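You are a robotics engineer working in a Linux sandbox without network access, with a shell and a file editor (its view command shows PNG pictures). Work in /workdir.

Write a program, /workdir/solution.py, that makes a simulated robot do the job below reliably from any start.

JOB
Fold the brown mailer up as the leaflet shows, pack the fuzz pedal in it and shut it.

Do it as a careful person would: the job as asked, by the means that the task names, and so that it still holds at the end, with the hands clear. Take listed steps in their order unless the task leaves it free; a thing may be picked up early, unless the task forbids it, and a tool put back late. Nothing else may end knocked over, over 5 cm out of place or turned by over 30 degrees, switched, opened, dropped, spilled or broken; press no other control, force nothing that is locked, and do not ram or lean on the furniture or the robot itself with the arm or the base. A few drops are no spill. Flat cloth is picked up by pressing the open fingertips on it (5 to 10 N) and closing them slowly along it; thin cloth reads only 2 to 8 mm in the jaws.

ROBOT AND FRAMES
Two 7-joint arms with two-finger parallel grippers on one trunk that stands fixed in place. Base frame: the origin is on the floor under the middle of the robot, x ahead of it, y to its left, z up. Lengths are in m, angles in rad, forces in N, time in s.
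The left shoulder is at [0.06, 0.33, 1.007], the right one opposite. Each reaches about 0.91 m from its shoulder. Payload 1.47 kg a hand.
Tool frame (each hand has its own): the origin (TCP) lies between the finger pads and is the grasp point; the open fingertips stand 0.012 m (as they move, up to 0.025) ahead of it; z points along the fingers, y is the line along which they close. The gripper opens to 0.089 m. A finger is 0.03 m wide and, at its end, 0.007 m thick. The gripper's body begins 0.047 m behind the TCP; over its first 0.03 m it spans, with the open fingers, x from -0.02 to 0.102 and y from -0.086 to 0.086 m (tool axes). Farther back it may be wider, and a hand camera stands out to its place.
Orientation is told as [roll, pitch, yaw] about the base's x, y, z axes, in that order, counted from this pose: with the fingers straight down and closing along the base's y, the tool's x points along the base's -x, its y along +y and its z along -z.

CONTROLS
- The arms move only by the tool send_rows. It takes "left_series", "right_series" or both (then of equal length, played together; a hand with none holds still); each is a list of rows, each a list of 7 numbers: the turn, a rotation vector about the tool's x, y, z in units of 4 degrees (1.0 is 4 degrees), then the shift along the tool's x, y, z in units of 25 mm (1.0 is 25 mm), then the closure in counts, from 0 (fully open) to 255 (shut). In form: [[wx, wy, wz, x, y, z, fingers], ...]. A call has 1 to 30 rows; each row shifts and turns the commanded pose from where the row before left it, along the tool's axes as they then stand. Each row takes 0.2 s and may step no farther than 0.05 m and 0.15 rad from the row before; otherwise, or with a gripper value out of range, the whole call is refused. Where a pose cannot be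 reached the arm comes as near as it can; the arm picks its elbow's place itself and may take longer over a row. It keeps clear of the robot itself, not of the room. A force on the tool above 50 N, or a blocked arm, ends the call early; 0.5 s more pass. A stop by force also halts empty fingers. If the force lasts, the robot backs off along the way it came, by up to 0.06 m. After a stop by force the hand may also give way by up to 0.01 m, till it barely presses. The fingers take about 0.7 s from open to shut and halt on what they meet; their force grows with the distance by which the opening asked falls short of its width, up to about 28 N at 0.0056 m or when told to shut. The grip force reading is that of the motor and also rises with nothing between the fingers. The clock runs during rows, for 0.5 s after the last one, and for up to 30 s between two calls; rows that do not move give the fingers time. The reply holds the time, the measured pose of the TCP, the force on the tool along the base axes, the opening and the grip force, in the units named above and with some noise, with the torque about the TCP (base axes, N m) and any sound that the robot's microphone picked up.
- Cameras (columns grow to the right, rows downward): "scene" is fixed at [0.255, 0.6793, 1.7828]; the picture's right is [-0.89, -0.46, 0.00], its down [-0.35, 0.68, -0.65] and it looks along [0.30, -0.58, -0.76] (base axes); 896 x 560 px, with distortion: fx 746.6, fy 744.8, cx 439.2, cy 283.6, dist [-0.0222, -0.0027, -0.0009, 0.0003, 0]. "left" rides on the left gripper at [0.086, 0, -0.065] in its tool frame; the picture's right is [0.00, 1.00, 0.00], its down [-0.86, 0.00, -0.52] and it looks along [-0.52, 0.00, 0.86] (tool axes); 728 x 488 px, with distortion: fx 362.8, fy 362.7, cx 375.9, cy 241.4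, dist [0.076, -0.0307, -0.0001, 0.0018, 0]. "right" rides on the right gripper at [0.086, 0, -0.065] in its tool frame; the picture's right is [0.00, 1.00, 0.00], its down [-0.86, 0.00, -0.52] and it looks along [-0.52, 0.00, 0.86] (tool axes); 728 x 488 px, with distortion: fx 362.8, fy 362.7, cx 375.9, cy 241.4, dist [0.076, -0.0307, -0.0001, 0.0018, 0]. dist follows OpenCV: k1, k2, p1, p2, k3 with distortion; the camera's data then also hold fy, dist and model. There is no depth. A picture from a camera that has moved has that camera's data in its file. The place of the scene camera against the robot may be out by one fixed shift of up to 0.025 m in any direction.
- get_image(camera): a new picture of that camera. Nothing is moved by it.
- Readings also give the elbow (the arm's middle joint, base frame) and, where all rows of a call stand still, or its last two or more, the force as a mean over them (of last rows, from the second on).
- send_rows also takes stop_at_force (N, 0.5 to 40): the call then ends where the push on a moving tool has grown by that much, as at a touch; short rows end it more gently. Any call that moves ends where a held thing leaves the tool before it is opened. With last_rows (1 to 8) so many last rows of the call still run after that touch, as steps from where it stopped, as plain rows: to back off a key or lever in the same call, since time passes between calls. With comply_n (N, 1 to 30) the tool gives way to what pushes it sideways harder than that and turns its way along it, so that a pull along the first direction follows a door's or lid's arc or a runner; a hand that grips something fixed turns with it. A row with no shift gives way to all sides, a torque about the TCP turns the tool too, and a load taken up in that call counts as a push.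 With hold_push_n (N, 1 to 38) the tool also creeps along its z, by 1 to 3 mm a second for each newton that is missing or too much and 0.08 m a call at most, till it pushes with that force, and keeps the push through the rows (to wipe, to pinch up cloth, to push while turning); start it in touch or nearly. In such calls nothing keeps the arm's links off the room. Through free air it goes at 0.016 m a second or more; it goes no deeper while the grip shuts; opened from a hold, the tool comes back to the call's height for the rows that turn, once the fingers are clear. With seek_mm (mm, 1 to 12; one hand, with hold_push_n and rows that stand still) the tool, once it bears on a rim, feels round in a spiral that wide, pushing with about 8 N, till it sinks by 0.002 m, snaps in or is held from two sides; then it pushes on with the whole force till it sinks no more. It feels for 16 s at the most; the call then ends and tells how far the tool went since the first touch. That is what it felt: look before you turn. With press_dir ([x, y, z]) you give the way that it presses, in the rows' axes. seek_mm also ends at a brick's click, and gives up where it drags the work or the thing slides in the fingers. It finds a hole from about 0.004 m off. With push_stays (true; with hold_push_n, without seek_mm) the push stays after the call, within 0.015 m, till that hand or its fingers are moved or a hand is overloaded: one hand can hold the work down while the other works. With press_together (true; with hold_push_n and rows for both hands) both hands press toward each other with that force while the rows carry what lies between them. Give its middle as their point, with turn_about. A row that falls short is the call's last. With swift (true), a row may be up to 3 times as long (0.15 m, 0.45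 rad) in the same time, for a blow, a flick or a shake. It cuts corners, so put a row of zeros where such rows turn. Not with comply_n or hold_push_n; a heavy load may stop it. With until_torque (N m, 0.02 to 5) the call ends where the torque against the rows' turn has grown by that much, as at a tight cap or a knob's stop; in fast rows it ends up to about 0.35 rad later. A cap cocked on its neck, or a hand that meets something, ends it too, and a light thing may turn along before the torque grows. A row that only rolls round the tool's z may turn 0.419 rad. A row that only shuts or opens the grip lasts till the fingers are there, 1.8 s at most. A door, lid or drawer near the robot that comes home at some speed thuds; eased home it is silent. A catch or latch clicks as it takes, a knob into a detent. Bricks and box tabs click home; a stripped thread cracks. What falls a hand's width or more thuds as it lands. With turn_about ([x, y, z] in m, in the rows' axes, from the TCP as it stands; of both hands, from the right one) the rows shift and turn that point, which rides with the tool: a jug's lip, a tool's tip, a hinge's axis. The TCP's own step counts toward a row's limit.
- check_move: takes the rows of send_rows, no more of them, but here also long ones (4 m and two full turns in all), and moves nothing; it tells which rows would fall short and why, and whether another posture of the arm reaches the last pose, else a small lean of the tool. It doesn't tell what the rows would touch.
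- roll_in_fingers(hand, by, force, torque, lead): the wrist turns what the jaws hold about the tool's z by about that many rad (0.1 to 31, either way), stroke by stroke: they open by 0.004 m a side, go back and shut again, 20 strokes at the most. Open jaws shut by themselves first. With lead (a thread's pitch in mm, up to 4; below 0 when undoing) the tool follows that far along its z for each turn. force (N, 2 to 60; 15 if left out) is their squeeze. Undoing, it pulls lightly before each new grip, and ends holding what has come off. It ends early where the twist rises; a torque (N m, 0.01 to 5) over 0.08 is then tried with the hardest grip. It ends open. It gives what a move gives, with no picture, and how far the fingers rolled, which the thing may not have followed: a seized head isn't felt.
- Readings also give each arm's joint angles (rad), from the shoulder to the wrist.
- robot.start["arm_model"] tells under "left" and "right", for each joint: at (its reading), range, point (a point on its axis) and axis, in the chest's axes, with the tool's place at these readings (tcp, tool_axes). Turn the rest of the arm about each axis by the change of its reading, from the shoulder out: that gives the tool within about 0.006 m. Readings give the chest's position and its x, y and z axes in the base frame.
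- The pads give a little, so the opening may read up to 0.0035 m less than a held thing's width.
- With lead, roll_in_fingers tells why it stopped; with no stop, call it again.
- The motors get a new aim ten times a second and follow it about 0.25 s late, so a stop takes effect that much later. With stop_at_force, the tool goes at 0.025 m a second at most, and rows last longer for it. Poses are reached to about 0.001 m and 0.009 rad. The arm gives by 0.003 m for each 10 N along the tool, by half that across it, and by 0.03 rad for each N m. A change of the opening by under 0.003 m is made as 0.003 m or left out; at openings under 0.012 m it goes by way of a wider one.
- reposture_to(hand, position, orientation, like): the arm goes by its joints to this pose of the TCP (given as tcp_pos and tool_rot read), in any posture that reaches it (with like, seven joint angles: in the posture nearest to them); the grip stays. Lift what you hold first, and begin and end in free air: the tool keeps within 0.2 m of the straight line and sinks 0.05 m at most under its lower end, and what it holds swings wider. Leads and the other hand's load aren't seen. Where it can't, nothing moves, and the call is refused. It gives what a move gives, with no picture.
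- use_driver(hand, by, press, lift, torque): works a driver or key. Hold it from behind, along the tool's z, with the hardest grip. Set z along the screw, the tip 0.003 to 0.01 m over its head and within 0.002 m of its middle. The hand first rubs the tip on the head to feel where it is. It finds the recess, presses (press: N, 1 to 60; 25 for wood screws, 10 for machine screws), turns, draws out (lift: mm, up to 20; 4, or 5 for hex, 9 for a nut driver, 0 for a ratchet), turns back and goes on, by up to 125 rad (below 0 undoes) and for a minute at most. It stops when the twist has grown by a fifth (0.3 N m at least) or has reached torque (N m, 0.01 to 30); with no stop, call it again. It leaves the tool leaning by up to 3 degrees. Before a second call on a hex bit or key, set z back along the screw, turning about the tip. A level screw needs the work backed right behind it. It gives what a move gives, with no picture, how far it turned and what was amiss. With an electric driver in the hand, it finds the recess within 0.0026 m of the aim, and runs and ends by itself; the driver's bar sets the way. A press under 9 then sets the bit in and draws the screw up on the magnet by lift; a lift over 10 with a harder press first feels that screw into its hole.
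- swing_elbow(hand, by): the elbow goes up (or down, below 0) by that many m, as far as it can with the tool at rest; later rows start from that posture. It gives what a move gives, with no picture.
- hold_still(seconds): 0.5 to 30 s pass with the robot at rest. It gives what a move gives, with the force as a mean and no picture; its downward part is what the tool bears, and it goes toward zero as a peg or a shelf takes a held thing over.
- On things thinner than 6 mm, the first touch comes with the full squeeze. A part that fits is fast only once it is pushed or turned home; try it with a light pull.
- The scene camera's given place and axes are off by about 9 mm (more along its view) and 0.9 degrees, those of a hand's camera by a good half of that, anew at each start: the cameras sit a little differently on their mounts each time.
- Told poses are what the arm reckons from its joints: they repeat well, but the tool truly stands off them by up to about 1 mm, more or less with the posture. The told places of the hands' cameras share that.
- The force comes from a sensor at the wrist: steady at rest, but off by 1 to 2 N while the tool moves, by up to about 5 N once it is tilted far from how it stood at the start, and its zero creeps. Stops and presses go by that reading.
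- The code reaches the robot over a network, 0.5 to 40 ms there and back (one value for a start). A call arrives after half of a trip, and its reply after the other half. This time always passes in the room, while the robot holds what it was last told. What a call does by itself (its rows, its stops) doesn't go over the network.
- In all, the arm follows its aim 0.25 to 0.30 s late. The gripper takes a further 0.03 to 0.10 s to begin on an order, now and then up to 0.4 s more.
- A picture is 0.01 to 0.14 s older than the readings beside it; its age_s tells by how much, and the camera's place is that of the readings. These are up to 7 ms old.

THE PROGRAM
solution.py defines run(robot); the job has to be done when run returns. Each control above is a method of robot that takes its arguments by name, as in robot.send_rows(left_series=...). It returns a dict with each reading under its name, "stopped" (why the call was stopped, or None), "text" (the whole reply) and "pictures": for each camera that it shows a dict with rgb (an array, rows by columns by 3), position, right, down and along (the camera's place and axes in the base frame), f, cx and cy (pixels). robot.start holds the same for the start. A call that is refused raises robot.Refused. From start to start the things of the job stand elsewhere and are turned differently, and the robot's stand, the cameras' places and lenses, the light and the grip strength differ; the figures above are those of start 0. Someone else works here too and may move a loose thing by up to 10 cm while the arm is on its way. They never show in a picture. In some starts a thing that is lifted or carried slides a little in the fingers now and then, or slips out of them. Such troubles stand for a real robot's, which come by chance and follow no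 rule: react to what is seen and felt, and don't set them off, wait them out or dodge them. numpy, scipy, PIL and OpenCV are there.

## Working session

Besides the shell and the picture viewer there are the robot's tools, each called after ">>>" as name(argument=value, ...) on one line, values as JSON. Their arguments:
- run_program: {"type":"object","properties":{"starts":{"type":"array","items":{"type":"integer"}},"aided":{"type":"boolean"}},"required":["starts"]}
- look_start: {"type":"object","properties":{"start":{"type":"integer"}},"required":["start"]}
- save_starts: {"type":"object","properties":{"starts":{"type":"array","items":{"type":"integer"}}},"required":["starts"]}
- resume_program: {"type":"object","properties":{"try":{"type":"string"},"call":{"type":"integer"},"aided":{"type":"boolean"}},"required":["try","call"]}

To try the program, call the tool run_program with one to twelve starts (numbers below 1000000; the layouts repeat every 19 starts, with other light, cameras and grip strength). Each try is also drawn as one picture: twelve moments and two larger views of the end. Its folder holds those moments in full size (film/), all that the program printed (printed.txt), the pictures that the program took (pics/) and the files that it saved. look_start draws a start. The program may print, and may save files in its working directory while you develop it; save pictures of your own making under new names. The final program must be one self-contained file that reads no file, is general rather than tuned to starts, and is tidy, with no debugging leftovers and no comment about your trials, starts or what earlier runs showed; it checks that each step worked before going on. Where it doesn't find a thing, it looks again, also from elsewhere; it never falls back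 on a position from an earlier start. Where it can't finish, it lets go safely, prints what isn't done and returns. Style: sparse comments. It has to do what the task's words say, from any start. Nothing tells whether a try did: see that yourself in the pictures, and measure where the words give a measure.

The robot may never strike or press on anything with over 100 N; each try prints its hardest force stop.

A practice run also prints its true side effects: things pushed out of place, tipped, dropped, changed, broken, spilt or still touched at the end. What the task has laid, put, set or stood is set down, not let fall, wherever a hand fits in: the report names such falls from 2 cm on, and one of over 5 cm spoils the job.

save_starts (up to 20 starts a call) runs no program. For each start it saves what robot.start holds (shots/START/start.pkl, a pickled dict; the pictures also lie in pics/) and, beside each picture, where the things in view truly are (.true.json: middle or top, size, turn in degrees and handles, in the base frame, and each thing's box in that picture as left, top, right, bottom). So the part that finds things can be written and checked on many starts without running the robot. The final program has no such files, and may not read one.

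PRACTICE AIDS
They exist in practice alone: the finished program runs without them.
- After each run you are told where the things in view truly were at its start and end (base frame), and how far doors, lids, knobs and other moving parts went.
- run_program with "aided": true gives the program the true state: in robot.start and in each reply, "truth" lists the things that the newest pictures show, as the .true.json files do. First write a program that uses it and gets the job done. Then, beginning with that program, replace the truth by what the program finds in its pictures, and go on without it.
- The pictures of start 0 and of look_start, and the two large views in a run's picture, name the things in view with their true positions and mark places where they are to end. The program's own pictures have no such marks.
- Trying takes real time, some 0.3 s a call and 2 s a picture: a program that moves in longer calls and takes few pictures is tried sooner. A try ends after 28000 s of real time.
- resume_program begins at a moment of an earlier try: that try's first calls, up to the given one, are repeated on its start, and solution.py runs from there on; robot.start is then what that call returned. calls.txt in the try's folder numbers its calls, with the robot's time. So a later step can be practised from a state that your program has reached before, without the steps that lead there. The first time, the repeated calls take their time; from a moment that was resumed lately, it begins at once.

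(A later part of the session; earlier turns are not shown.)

>>> run_program(starts=[112,113,114,115,116,117,118,119,120,121,129,130], aided=false)

```text
start 112: the program ran to its end; ended at 953 s after 583 calls; force stops 0; side effects: none; picture: runs/059_start112/film.png
truly, at the start (base frame, m): brown mailer middle [0.537, -0.11, 0.732], turned -98.0 degrees; fuzz pedal middle [0.686, -0.204, 0.748], turned -141.0 degrees; brown mailer inside top [0.541, -0.111, 0.733], turned -98.0 degrees; brown mailer left front ear middle [0.48, -0.01, 0.732], turned to -0.0 degrees (shut 90.0, open 0.0); brown mailer left inner wall middle [0.559, 0.053, 0.732], turned to -0.0 degrees (shut 90.0, open 0.0); brown mailer left wall top middle [0.555, 0.023, 0.732], turned to -0.0 degrees (shut 90.0, open 0.0); brown mailer left outer wall middle [0.551, -0.008, 0.732], turned to -0.0 degrees (shut 90.0, open 0.0); black piano key middle [0.447, 0.286, 0.744], turned -88.0 degrees; brown mailer right inner wall middle [0.515, -0.273, 0.732], turned to -0.0 degrees (shut 90.0, open 0.0); brown mailer right front ear middle [0.455, -0.191, 0.732], turned to -0.0 degrees (shut 90.0, open 0.0); brown mailer right wall top middle [0.519, -0.243, 0.732], turned to -0.0 degrees (shut 90.0, open 0.0); brown mailer right outer wall middle [0.523, -0.213, 0.732], turned to 0.0 degrees (shut 90.0, open 0.0); brown mailer front wall middle [0.466, -0.101, 0.732], turned to -0.0 degrees (shut 90.0, open 0.0); brown mailer left back ear middle [0.618, -0.029, 0.732], turned to 0.0 degrees (shut 90.0, open 0.0); key rail middle [0.615, 0.27, 0.739], turned -2.0 degrees; g piano key middle [0.459, 0.338, 0.738], turned -93.0 degrees
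truly, at the end (base frame, m): brown mailer middle [0.443, 0.01, 0.731], turned -88.0 degrees; fuzz pedal middle [0.442, 0.01, 0.748], turned -88.0 degrees; brown mailer inside top [0.447, 0.01, 0.733], turned -88.0 degrees; g piano key middle [0.459, 0.338, 0.738], turned -93.0 degrees; e piano key middle [0.459, 0.39, 0.738], turned -87.0 degrees; black piano key middle [0.447, 0.286, 0.744], turned -88.0 degrees; key rail middle [0.615, 0.27, 0.739], turned -2.0 degrees; brown mailer left wall top middle [0.441, 0.083, 0.786], turned to 93.5 degrees (shut 90.0, open 0.0); brown mailer right wall top middle [0.445, -0.063, 0.786], turned to 94.2 degrees (shut 90.0, open 0.0); brown mailer left outer wall middle [0.441, 0.086, 0.759], turned to 89.5 degrees (shut 90.0, open 0.0); brown mailer left inner wall middle [0.441, 0.079, 0.759], turned to 85.7 degrees (shut 90.0, open 0.0); brown mailer left lid wing middle [0.443, 0.073, 0.765], turned to 95.3 degrees (shut 90.0, open 0.0); keybed frame middle [0.639, 0.52, 0.747], turned -90.0 degrees; brown mailer right outer wall middle [0.445, -0.066, 0.759], turned to 89.5 degrees (shut 90.0, open 0.0); brown mailer right front ear middle [0.42, -0.063, 0.757], turned to 89.3 degrees (shut 90.0, open 0.0); brown mailer right inner wall middle [0.445, -0.059, 0.759], turned to 85.1 degrees (shut 90.0, open 0.0)
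truly, parts that move: brown mailer left front ear turns from 90 (shut) to 0 (open) degrees: -0 at the start, -14.9 to 165 on the way, 89.3 at the end; brown mailer left inner wall turns from 90 (shut) to 0 (open) degrees: -0 at the start, -0.1 to 105.8 on the way, 85.7 at the end; brown mailer left wall top turns from 90 (shut) to 0 (open) degrees: -0 at the start, -0.2 to 98.8 on the way, 93.5 at the end; brown mailer left outer wall turns from 90 (shut) to 0 (open) degrees: -0 at the start, -0 to 90.5 on the way, 89.5 at the end; brown mailer right inner wall turns from 90 (shut) to 0 (open) degrees: -0 at the start, -0 to 108.4 on the way, 85.1 at the end; brown mailer right front ear turns from 90 (shut) to 0 (open) degrees: -0 at the start, -14.9 to 167.7 on the way, 89.3 at the end; brown mailer right wall top turns from 90 (shut) to 0 (open) degrees: -0 at the start, -0 to 98.9 on the way, 94.2 at the end; brown mailer right outer wall turns from 90 (shut) to 0 (open) degrees: 0 at the start, -0.1 to 90.5 on the way, 89.5 at the end
The mailer is folded up, packed and shut.

start 113: the program ran to its end; ended at 947 s after 583 calls; force stops 0; side effects: none; picture: runs/059_start113/film.png
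truly, at the start (base frame, m): brown mailer middle [0.528, 0.082, 0.731], turned -70.0 degrees; fuzz pedal middle [0.656, -0.048, 0.745], turned 100.0 degrees; brown mailer inside top [0.532, 0.083, 0.733], turned -70.0 degrees; key rail middle [0.615, 0.42, 0.739], turned -2.0 degrees; brown mailer left lid wing middle [0.631, 0.21, 0.731], turned to 0.0 degrees (shut 90.0, open 0.0); black piano key middle [0.447, 0.436, 0.744], turned -88.0 degrees; brown mailer left inner wall middle [0.471, 0.236, 0.731], turned to -0.0 degrees (shut 90.0, open 0.0); brown mailer left back ear middle [0.562, 0.192, 0.731], turned to 0.0 degrees (shut 90.0, open 0.0); brown mailer left wall top middle [0.481, 0.208, 0.731], turned to -0.0 degrees (shut 90.0, open 0.0); brown mailer left outer wall middle [0.492, 0.179, 0.731], turned to -0.0 degrees (shut 90.0, open 0.0); brown mailer right front ear middle [0.494, -0.028, 0.731], turned to -0.0 degrees (shut 90.0, open 0.0); g piano key middle [0.459, 0.488, 0.738], turned -93.0 degrees; brown mailer right inner wall middle [0.585, -0.072, 0.731], turned to -0.0 degrees (shut 90.0, open 0.0); brown mailer right wall top middle [0.574, -0.044, 0.731], turned to -0.0 degrees (shut 90.0, open 0.0); brown mailer lid middle [0.661, 0.131, 0.731], turned to -0.0 degrees (shut 90.0, open 0.0); brown mailer right outer wall middle [0.564, -0.015, 0.731], turned to -0.0 degrees (shut 90.0, open 0.0)
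truly, at the end (base frame, m): brown mailer middle [0.444, 0.09, 0.731], turned -91.0 degrees; fuzz pedal middle [0.442, 0.09, 0.748], turned -90.0 degrees; brown mailer inside top [0.448, 0.09, 0.733], turned -91.0 degrees; black piano key middle [0.447, 0.436, 0.744], turned -88.0 degrees; brown mailer left wall top middle [0.445, 0.163, 0.786], turned to 93.7 degrees (shut 90.0, open 0.0); g piano key middle [0.459, 0.488, 0.738], turned -93.0 degrees; brown mailer left outer wall middle [0.445, 0.166, 0.759], turned to 89.5 degrees (shut 90.0, open 0.0); brown mailer left lid wing middle [0.447, 0.153, 0.765], turned to 95.5 degrees (shut 90.0, open 0.0); brown mailer left inner wall middle [0.445, 0.159, 0.759], turned to 85.6 degrees (shut 90.0, open 0.0); e piano key middle [0.459, 0.54, 0.738], turned -87.0 degrees; key rail middle [0.615, 0.42, 0.739], turned -2.0 degrees; brown mailer lid middle [0.445, 0.09, 0.785], turned to 91.5 degrees (shut 90.0, open 0.0); b piano key middle [0.459, 0.592, 0.738], turned -93.0 degrees; brown mailer tuck flap middle [0.403, 0.091, 0.759], turned to 88.0 degrees (shut 90.0, open 0.0); brown mailer front wall middle [0.4, 0.091, 0.759], turned to 89.4 degrees (shut 90.0, open 0.0); brown mailer back wall middle [0.488, 0.09, 0.759], turned to 91.0 degrees (shut 90.0, open 0.0)
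truly, parts that move: brown mailer left lid wing turns from 90 (shut) to 0 (open) degrees: 0 at the start, 0 to 172 on the way, 95.5 at the end; brown mailer left inner wall turns from 90 (shut) to 0 (open) degrees: -0 at the start, -0 to 108.4 on the way, 85.6 at the end; brown mailer left back ear turns from 90 (shut) to 0 (open) degrees: 0 at the start, -2.7 to 142.9 on the way, 89.3 at the end; brown mailer left wall top turns from 90 (shut) to 0 (open) degrees: -0 at the start, -0 to 99.3 on the way, 93.7 at the end; brown mailer left outer wall turns from 90 (shut) to 0 (open) degrees: -0 at the start, -0 to 90.5 on the way, 89.5 at the end; brown mailer right front ear turns from 90 (shut) to 0 (open) degrees: -0 at the start, -6.8 to 160.4 on the way, 89.3 at the end; brown mailer right inner wall turns from 90 (shut) to 0 (open) degrees: -0 at the start, -0 to 108.6 on the way, 85.6 at the end; brown mailer right wall top turns from 90 (shut) to 0 (open) degrees: -0 at the start, -0 to 98.9 on the way, 93.6 at the end
The mailer is folded up, packed and shut.

start 114: the program ran to its end; ended at 893 s after 552 calls; force stops 0; side effects: none; picture: runs/059_start114/film.png
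truly, at the start (base frame, m): brown mailer middle [0.492, -0.023, 0.732], turned -104.0 degrees; fuzz pedal middle [0.633, -0.2, 0.745], turned -163.0 degrees; brown mailer inside top [0.496, -0.024, 0.733], turned -104.0 degrees; brown mailer left front ear middle [0.447, 0.083, 0.732], turned to -0.0 degrees (shut 90.0, open 0.0); brown mailer left wall top middle [0.525, 0.107, 0.732], turned to -0.0 degrees (shut 90.0, open 0.0); brown mailer left inner wall middle [0.533, 0.136, 0.732], turned to 0.0 degrees (shut 90.0, open 0.0); brown mailer left outer wall middle [0.518, 0.077, 0.732], turned to -0.0 degrees (shut 90.0, open 0.0); black piano key middle [0.447, 0.286, 0.744], turned -88.0 degrees; brown mailer right inner wall middle [0.452, -0.182, 0.732], turned to 0.0 degrees (shut 90.0, open 0.0); brown mailer front wall middle [0.423, -0.005, 0.732], turned to -0.0 degrees (shut 90.0, open 0.0); brown mailer right wall top middle [0.459, -0.153, 0.732], turned to -0.0 degrees (shut 90.0, open 0.0); brown mailer left back ear middle [0.583, 0.048, 0.732], turned to 0.0 degrees (shut 90.0, open 0.0); brown mailer right outer wall middle [0.467, -0.123, 0.732], turned to -0.0 degrees (shut 90.0, open 0.0); brown mailer right front ear middle [0.402, -0.094, 0.732], turned to -0.0 degrees (shut 90.0, open 0.0); g piano key middle [0.459, 0.338, 0.738], turned -93.0 degrees; brown mailer right back ear middle [0.537, -0.129, 0.732], turned to -0.0 degrees (shut 90.0, open 0.0)
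truly, at the end (base frame, m): brown mailer middle [0.443, 0.015, 0.731], turned -88.0 degrees; fuzz pedal middle [0.439, 0.015, 0.748], turned 93.0 degrees; brown mailer inside top [0.447, 0.015, 0.733], turned -88.0 degrees; key rail middle [0.615, 0.27, 0.739], turned -2.0 degrees; brown mailer left wall top middle [0.44, 0.087, 0.786], turned to 93.6 degrees (shut 90.0, open 0.0); brown mailer left outer wall middle [0.44, 0.091, 0.759], turned to 89.5 degrees (shut 90.0, open 0.0); brown mailer right wall top middle [0.445, -0.058, 0.786], turned to 89.3 degrees (shut 90.0, open 0.0); brown mailer left inner wall middle [0.441, 0.084, 0.759], turned to 85.6 degrees (shut 90.0, open 0.0); brown mailer left lid wing middle [0.443, 0.078, 0.765], turned to 94.5 degrees (shut 90.0, open 0.0); brown mailer right outer wall middle [0.445, -0.061, 0.759], turned to 89.5 degrees (shut 90.0, open 0.0); brown mailer right front ear middle [0.419, -0.059, 0.757], turned to 89.3 degrees (shut 90.0, open 0.0); brown mailer right inner wall middle [0.445, -0.054, 0.76], turned to 90.0 degrees (shut 90.0, open 0.0); brown mailer right lid wing middle [0.446, -0.048, 0.765], turned to 94.8 degrees (shut 90.0, open 0.0); brown mailer right back ear middle [0.47, -0.057, 0.757], turned to 89.3 degrees (shut 90.0, open 0.0); brown mailer lid middle [0.443, 0.015, 0.784], turned to 91.5 degrees (shut 90.0, open 0.0)
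truly, parts that move: brown mailer left front ear turns from 90 (shut) to 0 (open) degrees: -0 at the start, -17.2 to 164.4 on the way, 89.3 at the end; brown mailer left wall top turns from 90 (shut) to 0 (open) degrees: -0 at the start, -0 to 98.8 on the way, 93.6 at the end; brown mailer left inner wall turns from 90 (shut) to 0 (open) degrees: 0 at the start, 0 to 108.6 on the way, 85.6 at the end; brown mailer left outer wall turns from 90 (shut) to 0 (open) degrees: -0 at the start, -0 to 90.5 on the way, 89.5 at the end; brown mailer right inner wall turns from 90 (shut) to 0 (open) degrees: 0 at the start, 0 to 103.4 on the way, 90 at the end; brown mailer front wall turns from 90 (shut) to 0 (open) degrees: -0 at the start, -0 to 142.9 on the way, 89.3 at the end; brown mailer right wall top turns from 90 (shut) to 0 (open) degrees: -0 at the start, -0 to 98.8 on the way, 89.3 at the end; brown mailer left back ear turns from 90 (shut) to 0 (open) degrees: 0 at the start, -2.6 to 143.8 on the way, 89.3 at the end
The mailer is folded up, packed and shut.

start 115: the program ran to its end; ended at 914 s after 549 calls; force stops 0; side effects: none; picture: runs/059_start115/film.png
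truly, at the start (base frame, m): brown mailer middle [0.459, 0.183, 0.732], turned -73.0 degrees; fuzz pedal middle [0.682, 0.021, 0.745], turned 100.0 degrees; brown mailer inside top [0.463, 0.184, 0.733], turned -73.0 degrees; brown mailer left front ear middle [0.365, 0.249, 0.732], turned to -0.0 degrees (shut 90.0, open 0.0); brown mailer left wall top middle [0.419, 0.311, 0.732], turned to -0.0 degrees (shut 90.0, open 0.0); brown mailer left outer wall middle [0.428, 0.282, 0.732], turned to -0.0 degrees (shut 90.0, open 0.0); brown mailer left inner wall middle [0.41, 0.34, 0.732], turned to 0.0 degrees (shut 90.0, open 0.0); brown mailer front wall middle [0.391, 0.162, 0.732], turned to -0.0 degrees (shut 90.0, open 0.0); brown mailer left back ear middle [0.499, 0.291, 0.732], turned to 0.0 degrees (shut 90.0, open 0.0); black piano key middle [0.447, 0.436, 0.744], turned -88.0 degrees; brown mailer back wall middle [0.528, 0.204, 0.732], turned to -0.1 degrees (shut 90.0, open 0.0); brown mailer left lid wing middle [0.569, 0.305, 0.732], turned to -0.0 degrees (shut 90.0, open 0.0); g piano key middle [0.459, 0.488, 0.738], turned -93.0 degrees; brown mailer right front ear middle [0.42, 0.075, 0.732], turned to -0.0 degrees (shut 90.0, open 0.0); brown mailer right outer wall middle [0.49, 0.084, 0.732], turned to -0.0 degrees (shut 90.0, open 0.0); brown mailer lid middle [0.594, 0.225, 0.732], turned to -0.0 degrees (shut 90.0, open 0.0)
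truly, at the end (base frame, m): brown mailer middle [0.443, 0.096, 0.731], turned -90.0 degrees; fuzz pedal middle [0.441, 0.096, 0.748], turned -89.0 degrees; brown mailer inside top [0.447, 0.096, 0.733], turned -90.0 degrees; black piano key middle [0.447, 0.436, 0.744], turned -88.0 degrees; brown mailer left wall top middle [0.443, 0.168, 0.786], turned to 93.8 degrees (shut 90.0, open 0.0); g piano key middle [0.459, 0.488, 0.738], turned -93.0 degrees; brown mailer left outer wall middle [0.443, 0.172, 0.759], turned to 89.5 degrees (shut 90.0, open 0.0); brown mailer left lid wing middle [0.445, 0.159, 0.765], turned to 94.6 degrees (shut 90.0, open 0.0); brown mailer left inner wall middle [0.443, 0.165, 0.759], turned to 85.4 degrees (shut 90.0, open 0.0); e piano key middle [0.459, 0.54, 0.738], turned -87.0 degrees; key rail middle [0.615, 0.42, 0.739], turned -2.0 degrees; brown mailer lid middle [0.444, 0.096, 0.785], turned to 91.5 degrees (shut 90.0, open 0.0); brown mailer tuck flap middle [0.402, 0.095, 0.759], turned to 88.0 degrees (shut 90.0, open 0.0); brown mailer front wall middle [0.399, 0.095, 0.759], turned to 89.3 degrees (shut 90.0, open 0.0); brown mailer back wall middle [0.487, 0.096, 0.759], turned to 91.0 degrees (shut 90.0, open 0.0); brown mailer right wall top middle [0.444, 0.023, 0.786], turned to 94.4 degrees (shut 90.0, open 0.0)
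truly, parts that move: brown mailer left front ear turns from 90 (shut) to 0 (open) degrees: -0 at the start, -6.3 to 163.1 on the way, 89.3 at the end; brown mailer left wall top turns from 90 (shut) to 0 (open) degrees: -0 at the start, -0 to 99.1 on the way, 93.8 at the end; brown mailer left outer wall turns from 90 (shut) to 0 (open) degrees: -0 at the start, -0 to 90.5 on the way, 89.5 at the end; brown mailer left inner wall turns from 90 (shut) to 0 (open) degrees: 0 at the start, 0 to 106.8 on the way, 85.4 at the end; brown mailer front wall turns from 90 (shut) to 0 (open) degrees: -0 at the start, -0 to 138 on the way, 89.3 at the end; brown mailer left back ear turns from 90 (shut) to 0 (open) degrees: 0 at the start, -2.6 to 142 on the way, 89.3 at the end; brown mailer back wall turns from 90 (shut) to 0 (open) degrees: -0.1 at the start, -0.1 to 137.1 on the way, 91 at the end; brown mailer left lid wing turns from 90 (shut) to 0 (open) degrees: -0 at the start, -0 to 172 on the way, 94.6 at the end
The mailer is folded up, packed and shut.

start 116: the program ran to its end; ended at 940 s after 574 calls; force stops 0; side effects: none; picture: runs/059_start116/film.png
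truly, at the start (base frame, m): brown mailer middle [0.529, 0.031, 0.732], turned 141.0 degrees; fuzz pedal middle [0.624, -0.17, 0.745], turned 11.0 degrees; brown mailer inside top [0.527, 0.027, 0.733], turned 141.0 degrees; brown mailer right wall top middle [0.425, 0.115, 0.732], turned to -0.0 degrees (shut 90.0, open 0.0); brown mailer right outer wall middle [0.449, 0.095, 0.732], turned to -0.0 degrees (shut 90.0, open 0.0); brown mailer right inner wall middle [0.401, 0.134, 0.732], turned to 0.0 degrees (shut 90.0, open 0.0); brown mailer right front ear middle [0.502, 0.142, 0.732], turned to -0.0 degrees (shut 90.0, open 0.0); brown mailer right back ear middle [0.415, 0.033, 0.732], turned to -0.0 degrees (shut 90.0, open 0.0); brown mailer front wall middle [0.574, 0.086, 0.732], turned to -0.0 degrees (shut 90.0, open 0.0); brown mailer back wall middle [0.484, -0.025, 0.732], turned to -0.1 degrees (shut 90.0, open 0.0); brown mailer tuck flap middle [0.399, -0.131, 0.732], turned to 0.0 degrees (shut 90.0, open 0.0); brown mailer right lid wing middle [0.375, -0.027, 0.732], turned to -0.0 degrees (shut 90.0, open 0.0); brown mailer left lid wing middle [0.506, -0.132, 0.732], turned to -0.0 degrees (shut 90.0, open 0.0); brown mailer lid middle [0.441, -0.08, 0.732], turned to -0.0 degrees (shut 90.0, open 0.0); black piano key middle [0.397, 0.336, 0.744], turned -88.0 degrees; key rail middle [0.565, 0.32, 0.739], turned -2.0 degrees
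truly, at the end (base frame, m): brown mailer middle [0.439, 0.018, 0.731], turned -91.0 degrees; fuzz pedal middle [0.438, 0.018, 0.748], turned -90.0 degrees; brown mailer inside top [0.443, 0.018, 0.733], turned -91.0 degrees; brown mailer left wall top middle [0.441, 0.091, 0.786], turned to 93.7 degrees (shut 90.0, open 0.0); brown mailer left outer wall middle [0.441, 0.094, 0.759], turned to 89.5 degrees (shut 90.0, open 0.0); brown mailer left inner wall middle [0.441, 0.087, 0.759], turned to 85.6 degrees (shut 90.0, open 0.0); brown mailer left lid wing middle [0.442, 0.081, 0.765], turned to 95.7 degrees (shut 90.0, open 0.0); brown mailer right wall top middle [0.438, -0.055, 0.786], turned to 93.6 degrees (shut 90.0, open 0.0); brown mailer right outer wall middle [0.438, -0.058, 0.759], turned to 89.5 degrees (shut 90.0, open 0.0); brown mailer right front ear middle [0.412, -0.054, 0.757], turned to 89.3 degrees (shut 90.0, open 0.0); brown mailer right back ear middle [0.462, -0.055, 0.757], turned to 89.3 degrees (shut 90.0, open 0.0); brown mailer right inner wall middle [0.438, -0.051, 0.759], turned to 85.6 degrees (shut 90.0, open 0.0); brown mailer right lid wing middle [0.44, -0.044, 0.765], turned to 95.5 degrees (shut 90.0, open 0.0); brown mailer lid middle [0.44, 0.018, 0.785], turned to 91.4 degrees (shut 90.0, open 0.0); brown mailer tuck flap middle [0.398, 0.019, 0.759], turned to 88.1 degrees (shut 90.0, open 0.0); brown mailer front wall middle [0.395, 0.019, 0.759], turned to 89.3 degrees (shut 90.0, open 0.0)
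truly, parts that move: brown mailer right wall top turns from 90 (shut) to 0 (open) degrees: -0 at the start, -0.1 to 98.9 on the way, 93.6 at the end; brown mailer right outer wall turns from 90 (shut) to 0 (open) degrees: -0 at the start, -0.1 to 90.5 on the way, 89.5 at the end; brown mailer right inner wall turns from 90 (shut) to 0 (open) degrees: 0 at the start, -0.1 to 108 on the way, 85.6 at the end; brown mailer right front ear turns from 90 (shut) to 0 (open) degrees: -0 at the start, -14.5 to 162.1 on the way, 89.3 at the end; brown mailer right back ear turns from 90 (shut) to 0 (open) degrees: -0 at the start, -3.1 to 146.7 on the way, 89.3 at the end; brown mailer front wall turns from 90 (shut) to 0 (open) degrees: -0 at the start, -0 to 141.9 on the way, 89.3 at the end; brown mailer back wall turns from 90 (shut) to 0 (open) degrees: -0.1 at the start, -0.1 to 137.1 on the way, 91.1 at the end; brown mailer tuck flap turns from 90 (shut) to 0 (open) degrees: 0 at the start, -1.6 to 118.8 on the way, 88.1 at the end
The mailer is folded up, packed and shut.

start 117: the program ran to its end; ended at 850 s after 520 calls; force stops 0; side effects: none; picture: runs/059_start117/film.png
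truly, at the start (base frame, m): brown mailer middle [0.465, 0.074, 0.731], turned -96.0 degrees; fuzz pedal middle [0.713, -0.08, 0.745], turned -161.0 degrees; brown mailer inside top [0.469, 0.074, 0.733], turned -96.0 degrees; brown mailer right inner wall middle [0.447, -0.089, 0.731], turned to -0.0 degrees (shut 90.0, open 0.0); brown mailer right wall top middle [0.451, -0.059, 0.731], turned to -0.0 degrees (shut 90.0, open 0.0); brown mailer left front ear middle [0.406, 0.173, 0.731], turned to -0.0 degrees (shut 90.0, open 0.0); brown mailer right outer wall middle [0.454, -0.029, 0.731], turned to -0.0 degrees (shut 90.0, open 0.0); brown mailer left outer wall middle [0.476, 0.177, 0.731], turned to -0.0 degrees (shut 90.0, open 0.0); brown mailer left wall top middle [0.48, 0.208, 0.731], turned to -0.0 degrees (shut 90.0, open 0.0); brown mailer left inner wall middle [0.483, 0.238, 0.731], turned to -0.0 degrees (shut 90.0, open 0.0); brown mailer right front ear middle [0.386, -0.009, 0.731], turned to -0.0 degrees (shut 90.0, open 0.0); brown mailer right back ear middle [0.525, -0.024, 0.731], turned to 0.0 degrees (shut 90.0, open 0.0); brown mailer front wall middle [0.394, 0.082, 0.731], turned to 0.0 degrees (shut 90.0, open 0.0); brown mailer left back ear middle [0.544, 0.157, 0.731], turned to 0.0 degrees (shut 90.0, open 0.0); brown mailer back wall middle [0.536, 0.067, 0.731], turned to -0.0 degrees (shut 90.0, open 0.0); brown mailer right lid wing middle [0.596, -0.025, 0.731], turned to 0.0 degrees (shut 90.0, open 0.0)
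truly, at the end (base frame, m): brown mailer middle [0.443, 0.039, 0.731], turned -90.0 degrees; fuzz pedal middle [0.441, 0.041, 0.748], turned 90.0 degrees; brown mailer inside top [0.447, 0.039, 0.733], turned -90.0 degrees; key rail middle [0.615, 0.37, 0.739], turned -2.0 degrees; brown mailer left wall top middle [0.443, 0.112, 0.786], turned to 93.6 degrees (shut 90.0, open 0.0); brown mailer left outer wall middle [0.443, 0.115, 0.759], turned to 89.5 degrees (shut 90.0, open 0.0); brown mailer left lid wing middle [0.445, 0.102, 0.765], turned to 94.8 degrees (shut 90.0, open 0.0); brown mailer left inner wall middle [0.443, 0.108, 0.759], turned to 85.6 degrees (shut 90.0, open 0.0); brown mailer lid middle [0.444, 0.039, 0.785], turned to 91.4 degrees (shut 90.0, open 0.0); brown mailer right wall top middle [0.443, -0.034, 0.786], turned to 93.7 degrees (shut 90.0, open 0.0); brown mailer tuck flap middle [0.402, 0.039, 0.759], turned to 88.1 degrees (shut 90.0, open 0.0); brown mailer front wall middle [0.399, 0.039, 0.759], turned to 89.3 degrees (shut 90.0, open 0.0); brown mailer right outer wall middle [0.443, -0.037, 0.759], turned to 89.5 degrees (shut 90.0, open 0.0); brown mailer back wall middle [0.487, 0.039, 0.759], turned to 91.1 degrees (shut 90.0, open 0.0); brown mailer right front ear middle [0.417, -0.033, 0.757], turned to 89.3 degrees (shut 90.0, open 0.0); brown mailer right inner wall middle [0.443, -0.03, 0.759], turned to 85.6 degrees (shut 90.0, open 0.0)
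truly, parts that move: brown mailer right inner wall turns from 90 (shut) to 0 (open) degrees: -0 at the start, -0 to 106.1 on the way, 85.6 at the end; brown mailer right wall top turns from 90 (shut) to 0 (open) degrees: -0 at the start, -0.1 to 98.8 on the way, 93.7 at the end; brown mailer left front ear turns from 90 (shut) to 0 (open) degrees: -0 at the start, -9.5 to 164.3 on the way, 89.3 at the end; brown mailer right outer wall turns from 90 (shut) to 0 (open) degrees: -0 at the start, -0.1 to 90.5 on the way, 89.5 at the end; brown mailer left outer wall turns from 90 (shut) to 0 (open) degrees: -0 at the start, -0 to 90.5 on the way, 89.5 at the end; brown mailer left wall top turns from 90 (shut) to 0 (open) degrees: -0 at the start, -0 to 98.9 on the way, 93.6 at the end; brown mailer left inner wall turns from 90 (shut) to 0 (open) degrees: -0 at the start, -0 to 106.5 on the way, 85.6 at the end; brown mailer right front ear turns from 90 (shut) to 0 (open) degrees: -0 at the start, -9.5 to 166.2 on the way, 89.3 at the end
The mailer is folded up, packed and shut.

start 118: the program ran to its end; ended at 944 s after 571 calls; force stops 0; side effects: none; picture: runs/059_start118/film.png
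truly, at the start (base frame, m): brown mailer middle [0.563, 0.05, 0.732], turned -114.0 degrees; fuzz pedal middle [0.676, -0.148, 0.745], turned 35.0 degrees; brown mailer inside top [0.567, 0.049, 0.733], turned -114.0 degrees; brown mailer right inner wall middle [0.498, -0.1, 0.732], turned to 0.0 degrees (shut 90.0, open 0.0); brown mailer right wall top middle [0.51, -0.073, 0.732], turned to -0.0 degrees (shut 90.0, open 0.0); brown mailer right outer wall middle [0.522, -0.045, 0.732], turned to -0.0 degrees (shut 90.0, open 0.0); brown mailer right front ear middle [0.463, -0.005, 0.732], turned to -0.0 degrees (shut 90.0, open 0.0); brown mailer right back ear middle [0.591, -0.061, 0.732], turned to -0.0 degrees (shut 90.0, open 0.0); brown mailer left front ear middle [0.536, 0.162, 0.732], turned to -0.0 degrees (shut 90.0, open 0.0); brown mailer front wall middle [0.498, 0.079, 0.732], turned to -0.0 degrees (shut 90.0, open 0.0); black piano key middle [0.497, 0.336, 0.744], turned -88.0 degrees; brown mailer right lid wing middle [0.659, -0.083, 0.732], turned to -0.0 degrees (shut 90.0, open 0.0); brown mailer left outer wall middle [0.605, 0.145, 0.732], turned to -0.0 degrees (shut 90.0, open 0.0); brown mailer left wall top middle [0.617, 0.174, 0.732], turned to -0.0 degrees (shut 90.0, open 0.0); brown mailer left inner wall middle [0.629, 0.201, 0.732], turned to 0.0 degrees (shut 90.0, open 0.0); brown mailer back wall middle [0.629, 0.022, 0.732], turned to -0.1 degrees (shut 90.0, open 0.0)
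truly, at the end (base frame, m): brown mailer middle [0.497, 0.018, 0.731], turned -90.0 degrees; fuzz pedal middle [0.495, 0.019, 0.748], turned -89.0 degrees; brown mailer inside top [0.501, 0.018, 0.733], turned -90.0 degrees; black piano key middle [0.497, 0.336, 0.744], turned -88.0 degrees; g piano key middle [0.509, 0.388, 0.738], turned -93.0 degrees; e piano key middle [0.509, 0.44, 0.738], turned -87.0 degrees; b piano key middle [0.509, 0.492, 0.738], turned -93.0 degrees; low c piano key middle [0.509, 0.544, 0.738], turned -87.0 degrees; brown mailer left wall top middle [0.497, 0.09, 0.786], turned to 93.5 degrees (shut 90.0, open 0.0); key rail middle [0.665, 0.32, 0.739], turned -2.0 degrees; f piano key middle [0.509, 0.596, 0.738], turned -92.0 degrees; brown mailer left outer wall middle [0.497, 0.094, 0.759], turned to 89.5 degrees (shut 90.0, open 0.0); brown mailer left inner wall middle [0.497, 0.087, 0.759], turned to 85.7 degrees (shut 90.0, open 0.0); brown mailer left lid wing middle [0.499, 0.08, 0.765], turned to 95.7 degrees (shut 90.0, open 0.0); brown mailer right wall top middle [0.498, -0.055, 0.786], turned to 93.7 degrees (shut 90.0, open 0.0); brown mailer right outer wall middle [0.498, -0.058, 0.759], turned to 89.5 degrees (shut 90.0, open 0.0)
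truly, parts that move: brown mailer right inner wall turns from 90 (shut) to 0 (open) degrees: 0 at the start, 0 to 106.6 on the way, 85.6 at the end; brown mailer right wall top turns from 90 (shut) to 0 (open) degrees: -0 at the start, -0 to 99 on the way, 93.7 at the end; brown mailer right outer wall turns from 90 (shut) to 0 (open) degrees: -0 at the start, -0.1 to 90.5 on the way, 89.5 at the end; brown mailer right front ear turns from 90 (shut) to 0 (open) degrees: -0 at the start, -11.9 to 160.7 on the way, 89.3 at the end; brown mailer right back ear turns from 90 (shut) to 0 (open) degrees: -0 at the start, -3.2 to 150.5 on the way, 89.3 at the end; brown mailer left front ear turns from 90 (shut) to 0 (open) degrees: -0 at the start, -11.9 to 163.9 on the way, 89.3 at the end; brown mailer front wall turns from 90 (shut) to 0 (open) degrees: -0 at the start, -0 to 140.6 on the way, 89.3 at the end; brown mailer right lid wing turns from 90 (shut) to 0 (open) degrees: -0 at the start, -0 to 172 on the way, 95.8 at the end
The mailer is folded up, packed and shut.

start 119: the program ran to its end; ended at 899 s after 554 calls; force stops 0; side effects: none; picture: runs/059_start119/film.png
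truly, at the start (base frame, m): brown mailer middle [0.481, -0.064, 0.732], turned -78.0 degrees; fuzz pedal middle [0.608, -0.153, 0.748], turned 12.0 degrees; brown mailer inside top [0.485, -0.063, 0.733], turned -78.0 degrees; brown mailer right inner wall middle [0.515, -0.225, 0.732], turned to -0.0 degrees (shut 90.0, open 0.0); brown mailer right wall top middle [0.509, -0.196, 0.732], turned to -0.0 degrees (shut 90.0, open 0.0); brown mailer right outer wall middle [0.503, -0.165, 0.732], turned to -0.0 degrees (shut 90.0, open 0.0); brown mailer right back ear middle [0.569, -0.139, 0.732], turned to -0.1 degrees (shut 90.0, open 0.0); brown mailer left inner wall middle [0.447, 0.097, 0.732], turned to 0.0 degrees (shut 90.0, open 0.0); brown mailer right lid wing middle [0.637, -0.117, 0.732], turned to -0.0 degrees (shut 90.0, open 0.0); brown mailer left wall top middle [0.453, 0.067, 0.732], turned to 0.0 degrees (shut 90.0, open 0.0); brown mailer right front ear middle [0.432, -0.168, 0.732], turned to -0.0 degrees (shut 90.0, open 0.0); brown mailer left outer wall middle [0.46, 0.037, 0.732], turned to 0.0 degrees (shut 90.0, open 0.0); brown mailer left back ear middle [0.531, 0.04, 0.732], turned to 0.0 degrees (shut 90.0, open 0.0); brown mailer left front ear middle [0.394, 0.011, 0.732], turned to -0.0 degrees (shut 90.0, open 0.0); brown mailer back wall middle [0.551, -0.049, 0.732], turned to -0.0 degrees (shut 90.0, open 0.0); brown mailer left lid wing middle [0.602, 0.047, 0.732], turned to 0.0 degrees (shut 90.0, open 0.0)
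truly, at the end (base frame, m): brown mailer middle [0.44, 0.021, 0.731], turned -90.0 degrees; fuzz pedal middle [0.436, 0.018, 0.748], turned -89.0 degrees; brown mailer inside top [0.444, 0.021, 0.733], turned -90.0 degrees; black piano key middle [0.447, 0.336, 0.744], turned -88.0 degrees; g piano key middle [0.459, 0.388, 0.738], turned -93.0 degrees; e piano key middle [0.459, 0.44, 0.738], turned -87.0 degrees; b piano key middle [0.459, 0.492, 0.738], turned -93.0 degrees; key rail middle [0.615, 0.32, 0.739], turned -2.0 degrees; low c piano key middle [0.459, 0.544, 0.738], turned -87.0 degrees; brown mailer left wall top middle [0.439, 0.093, 0.786], turned to 93.6 degrees (shut 90.0, open 0.0); brown mailer left outer wall middle [0.439, 0.097, 0.759], turned to 89.5 degrees (shut 90.0, open 0.0); f piano key middle [0.459, 0.596, 0.738], turned -92.0 degrees; brown mailer left inner wall middle [0.439, 0.09, 0.759], turned to 85.6 degrees (shut 90.0, open 0.0); brown mailer left lid wing middle [0.441, 0.084, 0.765], turned to 94.9 degrees (shut 90.0, open 0.0); brown mailer right wall top middle [0.44, -0.052, 0.786], turned to 93.6 degrees (shut 90.0, open 0.0); brown mailer right outer wall middle [0.44, -0.055, 0.759], turned to 89.5 degrees (shut 90.0, open 0.0)
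truly, parts that move: brown mailer right inner wall turns from 90 (shut) to 0 (open) degrees: -0 at the start, -0 to 105 on the way, 85.7 at the end; brown mailer right wall top turns from 90 (shut) to 0 (open) degrees: -0 at the start, -0 to 99.2 on the way, 93.6 at the end; brown mailer right outer wall turns from 90 (shut) to 0 (open) degrees: -0 at the start, -0.1 to 90.5 on the way, 89.5 at the end; brown mailer right back ear turns from 90 (shut) to 0 (open) degrees: -0.1 at the start, -3 to 138.8 on the way, 89.3 at the end; brown mailer left inner wall turns from 90 (shut) to 0 (open) degrees: 0 at the start, 0 to 109 on the way, 85.6 at the end; brown mailer right lid wing turns from 90 (shut) to 0 (open) degrees: -0 at the start, -0 to 172 on the way, 95.2 at the end; brown mailer left wall top turns from 90 (shut) to 0 (open) degrees: 0 at the start, 0 to 98.8 on the way, 93.6 at the end; brown mailer right front ear turns from 90 (shut) to 0 (open) degrees: -0 at the start, -12.4 to 164.4 on the way, 89.3 at the end
The mailer is folded up, packed and shut.

start 120: the program ran to its end; ended at 873 s after 531 calls; force stops 0; side effects: none; picture: runs/059_start120/film.png
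truly, at the start (base frame, m): brown mailer middle [0.534, 0.036, 0.732], turned -63.0 degrees; fuzz pedal middle [0.727, -0.124, 0.745], turned 114.0 degrees; brown mailer inside top [0.538, 0.038, 0.733], turned -63.0 degrees; brown mailer left wall top middle [0.474, 0.156, 0.732], turned to -0.0 degrees (shut 90.0, open 0.0); brown mailer left outer wall middle [0.488, 0.129, 0.732], turned to -0.0 degrees (shut 90.0, open 0.0); brown mailer left front ear middle [0.431, 0.086, 0.732], turned to -0.0 degrees (shut 90.0, open 0.0); brown mailer left inner wall middle [0.461, 0.183, 0.732], turned to 0.0 degrees (shut 90.0, open 0.0); brown mailer left back ear middle [0.556, 0.149, 0.732], turned to 0.0 degrees (shut 90.0, open 0.0); brown mailer front wall middle [0.471, 0.004, 0.732], turned to -0.0 degrees (shut 90.0, open 0.0); brown mailer back wall middle [0.598, 0.068, 0.732], turned to -0.1 degrees (shut 90.0, open 0.0); black piano key middle [0.447, 0.336, 0.744], turned -88.0 degrees; brown mailer left lid wing middle [0.623, 0.174, 0.732], turned to -0.0 degrees (shut 90.0, open 0.0); brown mailer lid middle [0.661, 0.099, 0.732], turned to -0.0 degrees (shut 90.0, open 0.0); brown mailer right front ear middle [0.513, -0.077, 0.732], turned to -0.0 degrees (shut 90.0, open 0.0); brown mailer right outer wall middle [0.581, -0.057, 0.732], turned to -0.0 degrees (shut 90.0, open 0.0); key rail middle [0.615, 0.32, 0.739], turned -2.0 degrees
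truly, at the end (base frame, m): brown mailer middle [0.447, 0.02, 0.731], turned -89.0 degrees; fuzz pedal middle [0.445, 0.019, 0.748], turned 92.0 degrees; brown mailer inside top [0.451, 0.02, 0.733], turned -89.0 degrees; black piano key middle [0.447, 0.336, 0.744], turned -88.0 degrees; g piano key middle [0.459, 0.388, 0.738], turned -93.0 degrees; key rail middle [0.615, 0.32, 0.739], turned -2.0 degrees; brown mailer left wall top middle [0.445, 0.093, 0.786], turned to 93.5 degrees (shut 90.0, open 0.0); brown mailer left outer wall middle [0.445, 0.096, 0.759], turned to 89.5 degrees (shut 90.0, open 0.0); brown mailer left lid wing middle [0.447, 0.083, 0.765], turned to 94.9 degrees (shut 90.0, open 0.0); brown mailer right wall top middle [0.448, -0.052, 0.786], turned to 93.5 degrees (shut 90.0, open 0.0); brown mailer right outer wall middle [0.449, -0.056, 0.759], turned to 89.5 degrees (shut 90.0, open 0.0); brown mailer right front ear middle [0.423, -0.053, 0.757], turned to 89.3 degrees (shut 90.0, open 0.0); brown mailer right inner wall middle [0.448, -0.049, 0.759], turned to 85.8 degrees (shut 90.0, open 0.0); brown mailer right lid wing middle [0.45, -0.042, 0.765], turned to 95.4 degrees (shut 90.0, open 0.0); brown mailer right back ear middle [0.473, -0.052, 0.757], turned to 89.3 degrees (shut 90.0, open 0.0); keybed frame middle [0.639, 0.57, 0.747], turned -90.0 degrees
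truly, parts that move: brown mailer left wall top turns from 90 (shut) to 0 (open) degrees: -0 at the start, -0 to 98.8 on the way, 93.5 at the end; brown mailer left outer wall turns from 90 (shut) to 0 (open) degrees: -0 at the start, -0 to 90.5 on the way, 89.5 at the end; brown mailer left front ear turns from 90 (shut) to 0 (open) degrees: -0 at the start, -12.3 to 164.1 on the way, 89.3 at the end; brown mailer left inner wall turns from 90 (shut) to 0 (open) degrees: 0 at the start, -0.1 to 106.6 on the way, 85.7 at the end; brown mailer left back ear turns from 90 (shut) to 0 (open) degrees: 0 at the start, -2.7 to 144.3 on the way, 89.3 at the end; brown mailer front wall turns from 90 (shut) to 0 (open) degrees: -0 at the start, -0 to 140.8 on the way, 89.4 at the end; brown mailer back wall turns from 90 (shut) to 0 (open) degrees: -0.1 at the start, -0.1 to 137.2 on the way, 91.1 at the end; brown mailer left lid wing turns from 90 (shut) to 0 (open) degrees: -0 at the start, -0 to 172 on the way, 94.9 at the end
The mailer is folded up, packed and shut.

start 121: the program ran to its end; ended at 963 s after 596 calls; force stops 0; side effects: none; picture: runs/059_start121/film.png
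truly, at the start (base frame, m): brown mailer middle [0.583, 0.098, 0.732], turned -55.0 degrees; fuzz pedal middle [0.644, -0.131, 0.745], turned 76.0 degrees; brown mailer inside top [0.586, 0.1, 0.733], turned -55.0 degrees; brown mailer left wall top middle [0.506, 0.208, 0.732], turned to -0.0 degrees (shut 90.0, open 0.0); brown mailer left inner wall middle [0.489, 0.232, 0.732], turned to 0.0 degrees (shut 90.0, open 0.0); brown mailer left outer wall middle [0.524, 0.183, 0.732], turned to -0.0 degrees (shut 90.0, open 0.0); brown mailer left front ear middle [0.474, 0.132, 0.732], turned to -0.0 degrees (shut 90.0, open 0.0); black piano key middle [0.497, 0.336, 0.744], turned -88.0 degrees; brown mailer left back ear middle [0.588, 0.212, 0.732], turned to 0.0 degrees (shut 90.0, open 0.0); brown mailer front wall middle [0.525, 0.057, 0.732], turned to -0.0 degrees (shut 90.0, open 0.0); brown mailer back wall middle [0.642, 0.138, 0.732], turned to -0.1 degrees (shut 90.0, open 0.0); g piano key middle [0.509, 0.388, 0.738], turned -93.0 degrees; brown mailer left lid wing middle [0.651, 0.247, 0.732], turned to -0.0 degrees (shut 90.0, open 0.0); brown mailer right front ear middle [0.578, -0.017, 0.732], turned to -0.0 degrees (shut 90.0, open 0.0); key rail middle [0.665, 0.32, 0.739], turned -2.0 degrees; brown mailer lid middle [0.699, 0.178, 0.732], turned to -0.0 degrees (shut 90.0, open 0.0)
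truly, at the end (base frame, m): brown mailer middle [0.495, 0.021, 0.731], turned -89.0 degrees; fuzz pedal middle [0.492, 0.021, 0.748], turned -88.0 degrees; brown mailer inside top [0.499, 0.021, 0.733], turned -89.0 degrees; brown mailer left wall top middle [0.493, 0.094, 0.786], turned to 93.7 degrees (shut 90.0, open 0.0); key rail middle [0.665, 0.32, 0.739], turned -2.0 degrees; brown mailer left outer wall middle [0.493, 0.097, 0.759], turned to 89.5 degrees (shut 90.0, open 0.0); brown mailer left inner wall middle [0.493, 0.09, 0.759], turned to 85.6 degrees (shut 90.0, open 0.0); brown mailer left lid wing middle [0.495, 0.084, 0.765], turned to 94.5 degrees (shut 90.0, open 0.0); brown mailer right wall top middle [0.496, -0.051, 0.786], turned to 93.6 degrees (shut 90.0, open 0.0); brown mailer right front ear middle [0.471, -0.052, 0.757], turned to 89.3 degrees (shut 90.0, open 0.0); brown mailer right outer wall middle [0.496, -0.055, 0.759], turned to 89.5 degrees (shut 90.0, open 0.0); brown mailer right inner wall middle [0.496, -0.048, 0.759], turned to 85.7 degrees (shut 90.0, open 0.0); brown mailer right lid wing middle [0.498, -0.041, 0.765], turned to 95.3 degrees (shut 90.0, open 0.0); brown mailer lid middle [0.495, 0.021, 0.785], turned to 91.5 degrees (shut 90.0, open 0.0); brown mailer right back ear middle [0.521, -0.051, 0.757], turned to 89.3 degrees (shut 90.0, open 0.0); brown mailer tuck flap middle [0.453, 0.02, 0.759], turned to 88.0 degrees (shut 90.0, open 0.0)
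truly, parts that move: brown mailer left wall top turns from 90 (shut) to 0 (open) degrees: -0 at the start, -0 to 99.7 on the way, 93.7 at the end; brown mailer left inner wall turns from 90 (shut) to 0 (open) degrees: 0 at the start, 0 to 107.5 on the way, 85.6 at the end; brown mailer left outer wall turns from 90 (shut) to 0 (open) degrees: -0 at the start, -0 to 90.5 on the way, 89.5 at the end; brown mailer left front ear turns from 90 (shut) to 0 (open) degrees: -0 at the start, -7.5 to 163.3 on the way, 89.3 at the end; brown mailer left back ear turns from 90 (shut) to 0 (open) degrees: 0 at the start, -2.7 to 144.6 on the way, 89.3 at the end; brown mailer front wall turns from 90 (shut) to 0 (open) degrees: -0 at the start, -0 to 138.6 on the way, 89.4 at the end; brown mailer back wall turns from 90 (shut) to 0 (open) degrees: -0.1 at the start, -0.1 to 137.1 on the way, 91 at the end; brown mailer left lid wing turns from 90 (shut) to 0 (open) degrees: -0 at the start, -0 to 172 on the way, 94.5 at the end
Could not yet put the pedal in the box: the right hand was stopped: stopped in row 14 (right hand): the held thing left the tool; the commanded pose is now the measured one
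The mailer is folded up, packed and shut.

start 129: the program ran to its end; ended at 1000 s after 605 calls; force stops 0; side effects: none; picture: runs/059_start129/film.png
truly, at the start (base frame, m): brown mailer middle [0.522, -0.044, 0.732], turned 32.0 degrees; fuzz pedal middle [0.79, -0.041, 0.745], turned 100.0 degrees; brown mailer inside top [0.52, -0.04, 0.733], turned 32.0 degrees; brown mailer left front ear middle [0.481, -0.151, 0.732], turned to -0.0 degrees (shut 90.0, open 0.0); brown mailer left inner wall middle [0.382, -0.13, 0.732], turned to 0.0 degrees (shut 90.0, open 0.0); brown mailer left wall top middle [0.407, -0.114, 0.732], turned to -0.0 degrees (shut 90.0, open 0.0); brown mailer left outer wall middle [0.434, -0.098, 0.732], turned to -0.1 degrees (shut 90.0, open 0.0); brown mailer front wall middle [0.559, -0.104, 0.732], turned to -0.0 degrees (shut 90.0, open 0.0); brown mailer tuck flap middle [0.413, 0.133, 0.732], turned to 0.0 degrees (shut 90.0, open 0.0); brown mailer left lid wing middle [0.376, 0.032, 0.732], turned to -0.0 degrees (shut 90.0, open 0.0); brown mailer lid middle [0.448, 0.077, 0.732], turned to -0.0 degrees (shut 90.0, open 0.0); brown mailer back wall middle [0.484, 0.017, 0.732], turned to -0.1 degrees (shut 90.0, open 0.0); brown mailer right lid wing middle [0.52, 0.121, 0.732], turned to -0.0 degrees (shut 90.0, open 0.0); brown mailer left back ear middle [0.408, -0.032, 0.732], turned to 0.0 degrees (shut 90.0, open 0.0); brown mailer right front ear middle [0.636, -0.055, 0.732], turned to -0.0 degrees (shut 90.0, open 0.0); brown mailer right back ear middle [0.563, 0.064, 0.732], turned to -0.0 degrees (shut 90.0, open 0.0)
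truly, at the end (base frame, m): brown mailer middle [0.493, 0.043, 0.731], turned -91.0 degrees; fuzz pedal middle [0.489, 0.041, 0.748], turned -91.0 degrees; brown mailer inside top [0.497, 0.043, 0.733], turned -91.0 degrees; brown mailer left wall top middle [0.494, 0.116, 0.786], turned to 93.6 degrees (shut 90.0, open 0.0); brown mailer left outer wall middle [0.494, 0.119, 0.759], turned to 89.5 degrees (shut 90.0, open 0.0); brown mailer left lid wing middle [0.496, 0.106, 0.765], turned to 94.1 degrees (shut 90.0, open 0.0); brown mailer left inner wall middle [0.494, 0.112, 0.759], turned to 85.7 degrees (shut 90.0, open 0.0); brown mailer lid middle [0.494, 0.043, 0.785], turned to 91.5 degrees (shut 90.0, open 0.0); brown mailer right wall top middle [0.492, -0.03, 0.786], turned to 93.7 degrees (shut 90.0, open 0.0); brown mailer tuck flap middle [0.452, 0.043, 0.759], turned to 88.0 degrees (shut 90.0, open 0.0); brown mailer front wall middle [0.449, 0.043, 0.759], turned to 89.4 degrees (shut 90.0, open 0.0); brown mailer right outer wall middle [0.492, -0.033, 0.759], turned to 89.5 degrees (shut 90.0, open 0.0); brown mailer right front ear middle [0.467, -0.03, 0.757], turned to 89.3 degrees (shut 90.0, open 0.0); brown mailer back wall middle [0.537, 0.042, 0.759], turned to 91.0 degrees (shut 90.0, open 0.0); brown mailer right inner wall middle [0.493, -0.026, 0.759], turned to 85.5 degrees (shut 90.0, open 0.0); brown mailer right lid wing middle [0.494, -0.02, 0.765], turned to 94.0 degrees (shut 90.0, open 0.0)
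truly, parts that move: brown mailer left front ear turns from 90 (shut) to 0 (open) degrees: -0 at the start, -8.5 to 164.2 on the way, 89.3 at the end; brown mailer left inner wall turns from 90 (shut) to 0 (open) degrees: 0 at the start, 0 to 108.8 on the way, 85.7 at the end; brown mailer left wall top turns from 90 (shut) to 0 (open) degrees: -0 at the start, -0 to 99 on the way, 93.6 at the end; brown mailer left outer wall turns from 90 (shut) to 0 (open) degrees: -0.1 at the start, -0.1 to 90.5 on the way, 89.5 at the end; brown mailer front wall turns from 90 (shut) to 0 (open) degrees: -0 at the start, -0 to 139.1 on the way, 89.4 at the end; brown mailer tuck flap turns from 90 (shut) to 0 (open) degrees: 0 at the start, -1.6 to 111.9 on the way, 88 at the end; brown mailer left lid wing turns from 90 (shut) to 0 (open) degrees: -0 at the start, -0 to 172 on the way, 94.1 at the end; brown mailer lid turns from 90 (shut) to 0 (open) degrees: -0 at the start, -85.4 to 91.5 on the way, 91.5 at the end
The mailer is folded up, packed and shut.

start 130: the program ran to its end; ended at 995 s after 601 calls; force stops 0; side effects: none; picture: runs/059_start130/film.png
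truly, at the start (base frame, m): brown mailer middle [0.513, 0.226, 0.732], turned -97.0 degrees; fuzz pedal middle [0.596, 0.067, 0.745], turned 15.0 degrees; brown mailer inside top [0.517, 0.226, 0.733], turned -97.0 degrees; black piano key middle [0.447, 0.486, 0.744], turned -88.0 degrees; brown mailer left inner wall middle [0.533, 0.39, 0.732], turned to 0.0 degrees (shut 90.0, open 0.0); brown mailer left wall top middle [0.529, 0.36, 0.732], turned to -0.0 degrees (shut 90.0, open 0.0); g piano key middle [0.459, 0.538, 0.738], turned -93.0 degrees; brown mailer left front ear middle [0.455, 0.325, 0.732], turned to -0.0 degrees (shut 90.0, open 0.0); brown mailer left outer wall middle [0.526, 0.329, 0.732], turned to -0.0 degrees (shut 90.0, open 0.0); key rail middle [0.615, 0.47, 0.739], turned -2.0 degrees; e piano key middle [0.459, 0.59, 0.738], turned -87.0 degrees; brown mailer left back ear middle [0.593, 0.309, 0.732], turned to 0.0 degrees (shut 90.0, open 0.0); brown mailer front wall middle [0.443, 0.235, 0.732], turned to -0.0 degrees (shut 90.0, open 0.0); b piano key middle [0.459, 0.642, 0.738], turned -93.0 degrees; brown mailer left lid wing middle [0.663, 0.293, 0.732], turned to -0.0 degrees (shut 90.0, open 0.0); brown mailer right inner wall middle [0.493, 0.063, 0.732], turned to 0.0 degrees (shut 90.0, open 0.0)
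truly, at the end (base frame, m): brown mailer middle [0.438, 0.137, 0.731], turned -88.0 degrees; fuzz pedal middle [0.434, 0.133, 0.748], turned -88.0 degrees; brown mailer inside top [0.442, 0.137, 0.733], turned -88.0 degrees; brown mailer left wall top middle [0.435, 0.21, 0.786], turned to 93.6 degrees (shut 90.0, open 0.0); brown mailer left outer wall middle [0.435, 0.213, 0.759], turned to 89.5 degrees (shut 90.0, open 0.0); brown mailer left lid wing middle [0.437, 0.2, 0.765], turned to 95.5 degrees (shut 90.0, open 0.0); brown mailer left inner wall middle [0.435, 0.206, 0.759], turned to 85.6 degrees (shut 90.0, open 0.0); black piano key middle [0.447, 0.486, 0.744], turned -88.0 degrees; brown mailer lid middle [0.438, 0.137, 0.784], turned to 91.5 degrees (shut 90.0, open 0.0); brown mailer back wall middle [0.481, 0.139, 0.759], turned to 91.2 degrees (shut 90.0, open 0.0); brown mailer tuck flap middle [0.396, 0.136, 0.759], turned to 88.0 degrees (shut 90.0, open 0.0); brown mailer front wall middle [0.393, 0.136, 0.759], turned to 89.2 degrees (shut 90.0, open 0.0); key rail middle [0.615, 0.47, 0.739], turned -2.0 degrees; brown mailer right wall top middle [0.44, 0.064, 0.786], turned to 89.5 degrees (shut 90.0, open 0.0); brown mailer right lid wing middle [0.441, 0.075, 0.765], turned to 95.5 degrees (shut 90.0, open 0.0); brown mailer right inner wall middle [0.44, 0.068, 0.76], turned to 89.7 degrees (shut 90.0, open 0.0)
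truly, parts that move: brown mailer left inner wall turns from 90 (shut) to 0 (open) degrees: 0 at the start, 0 to 108.1 on the way, 85.6 at the end; brown mailer left wall top turns from 90 (shut) to 0 (open) degrees: -0 at the start, -0 to 99.2 on the way, 93.6 at the end; brown mailer left front ear turns from 90 (shut) to 0 (open) degrees: -0 at the start, -9.6 to 168.1 on the way, 89.3 at the end; brown mailer left outer wall turns from 90 (shut) to 0 (open) degrees: -0 at the start, -0 to 90.5 on the way, 89.5 at the end; brown mailer left back ear turns from 90 (shut) to 0 (open) degrees: 0 at the start, -2.6 to 143.7 on the way, 89.3 at the end; brown mailer front wall turns from 90 (shut) to 0 (open) degrees: -0 at the start, -0 to 139.6 on the way, 89.2 at the end; brown mailer left lid wing turns from 90 (shut) to 0 (open) degrees: -0 at the start, -0 to 172 on the way, 95.5 at the end; brown mailer right inner wall turns from 90 (shut) to 0 (open) degrees: 0 at the start, -0.1 to 109.4 on the way, 89.7 at the end
Could not yet put the pedal in the box: the right hand was stopped: stopped in row 6 (right hand): the held thing left the tool; the commanded pose is now the measured one
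The mailer is folded up, packed and shut.
```

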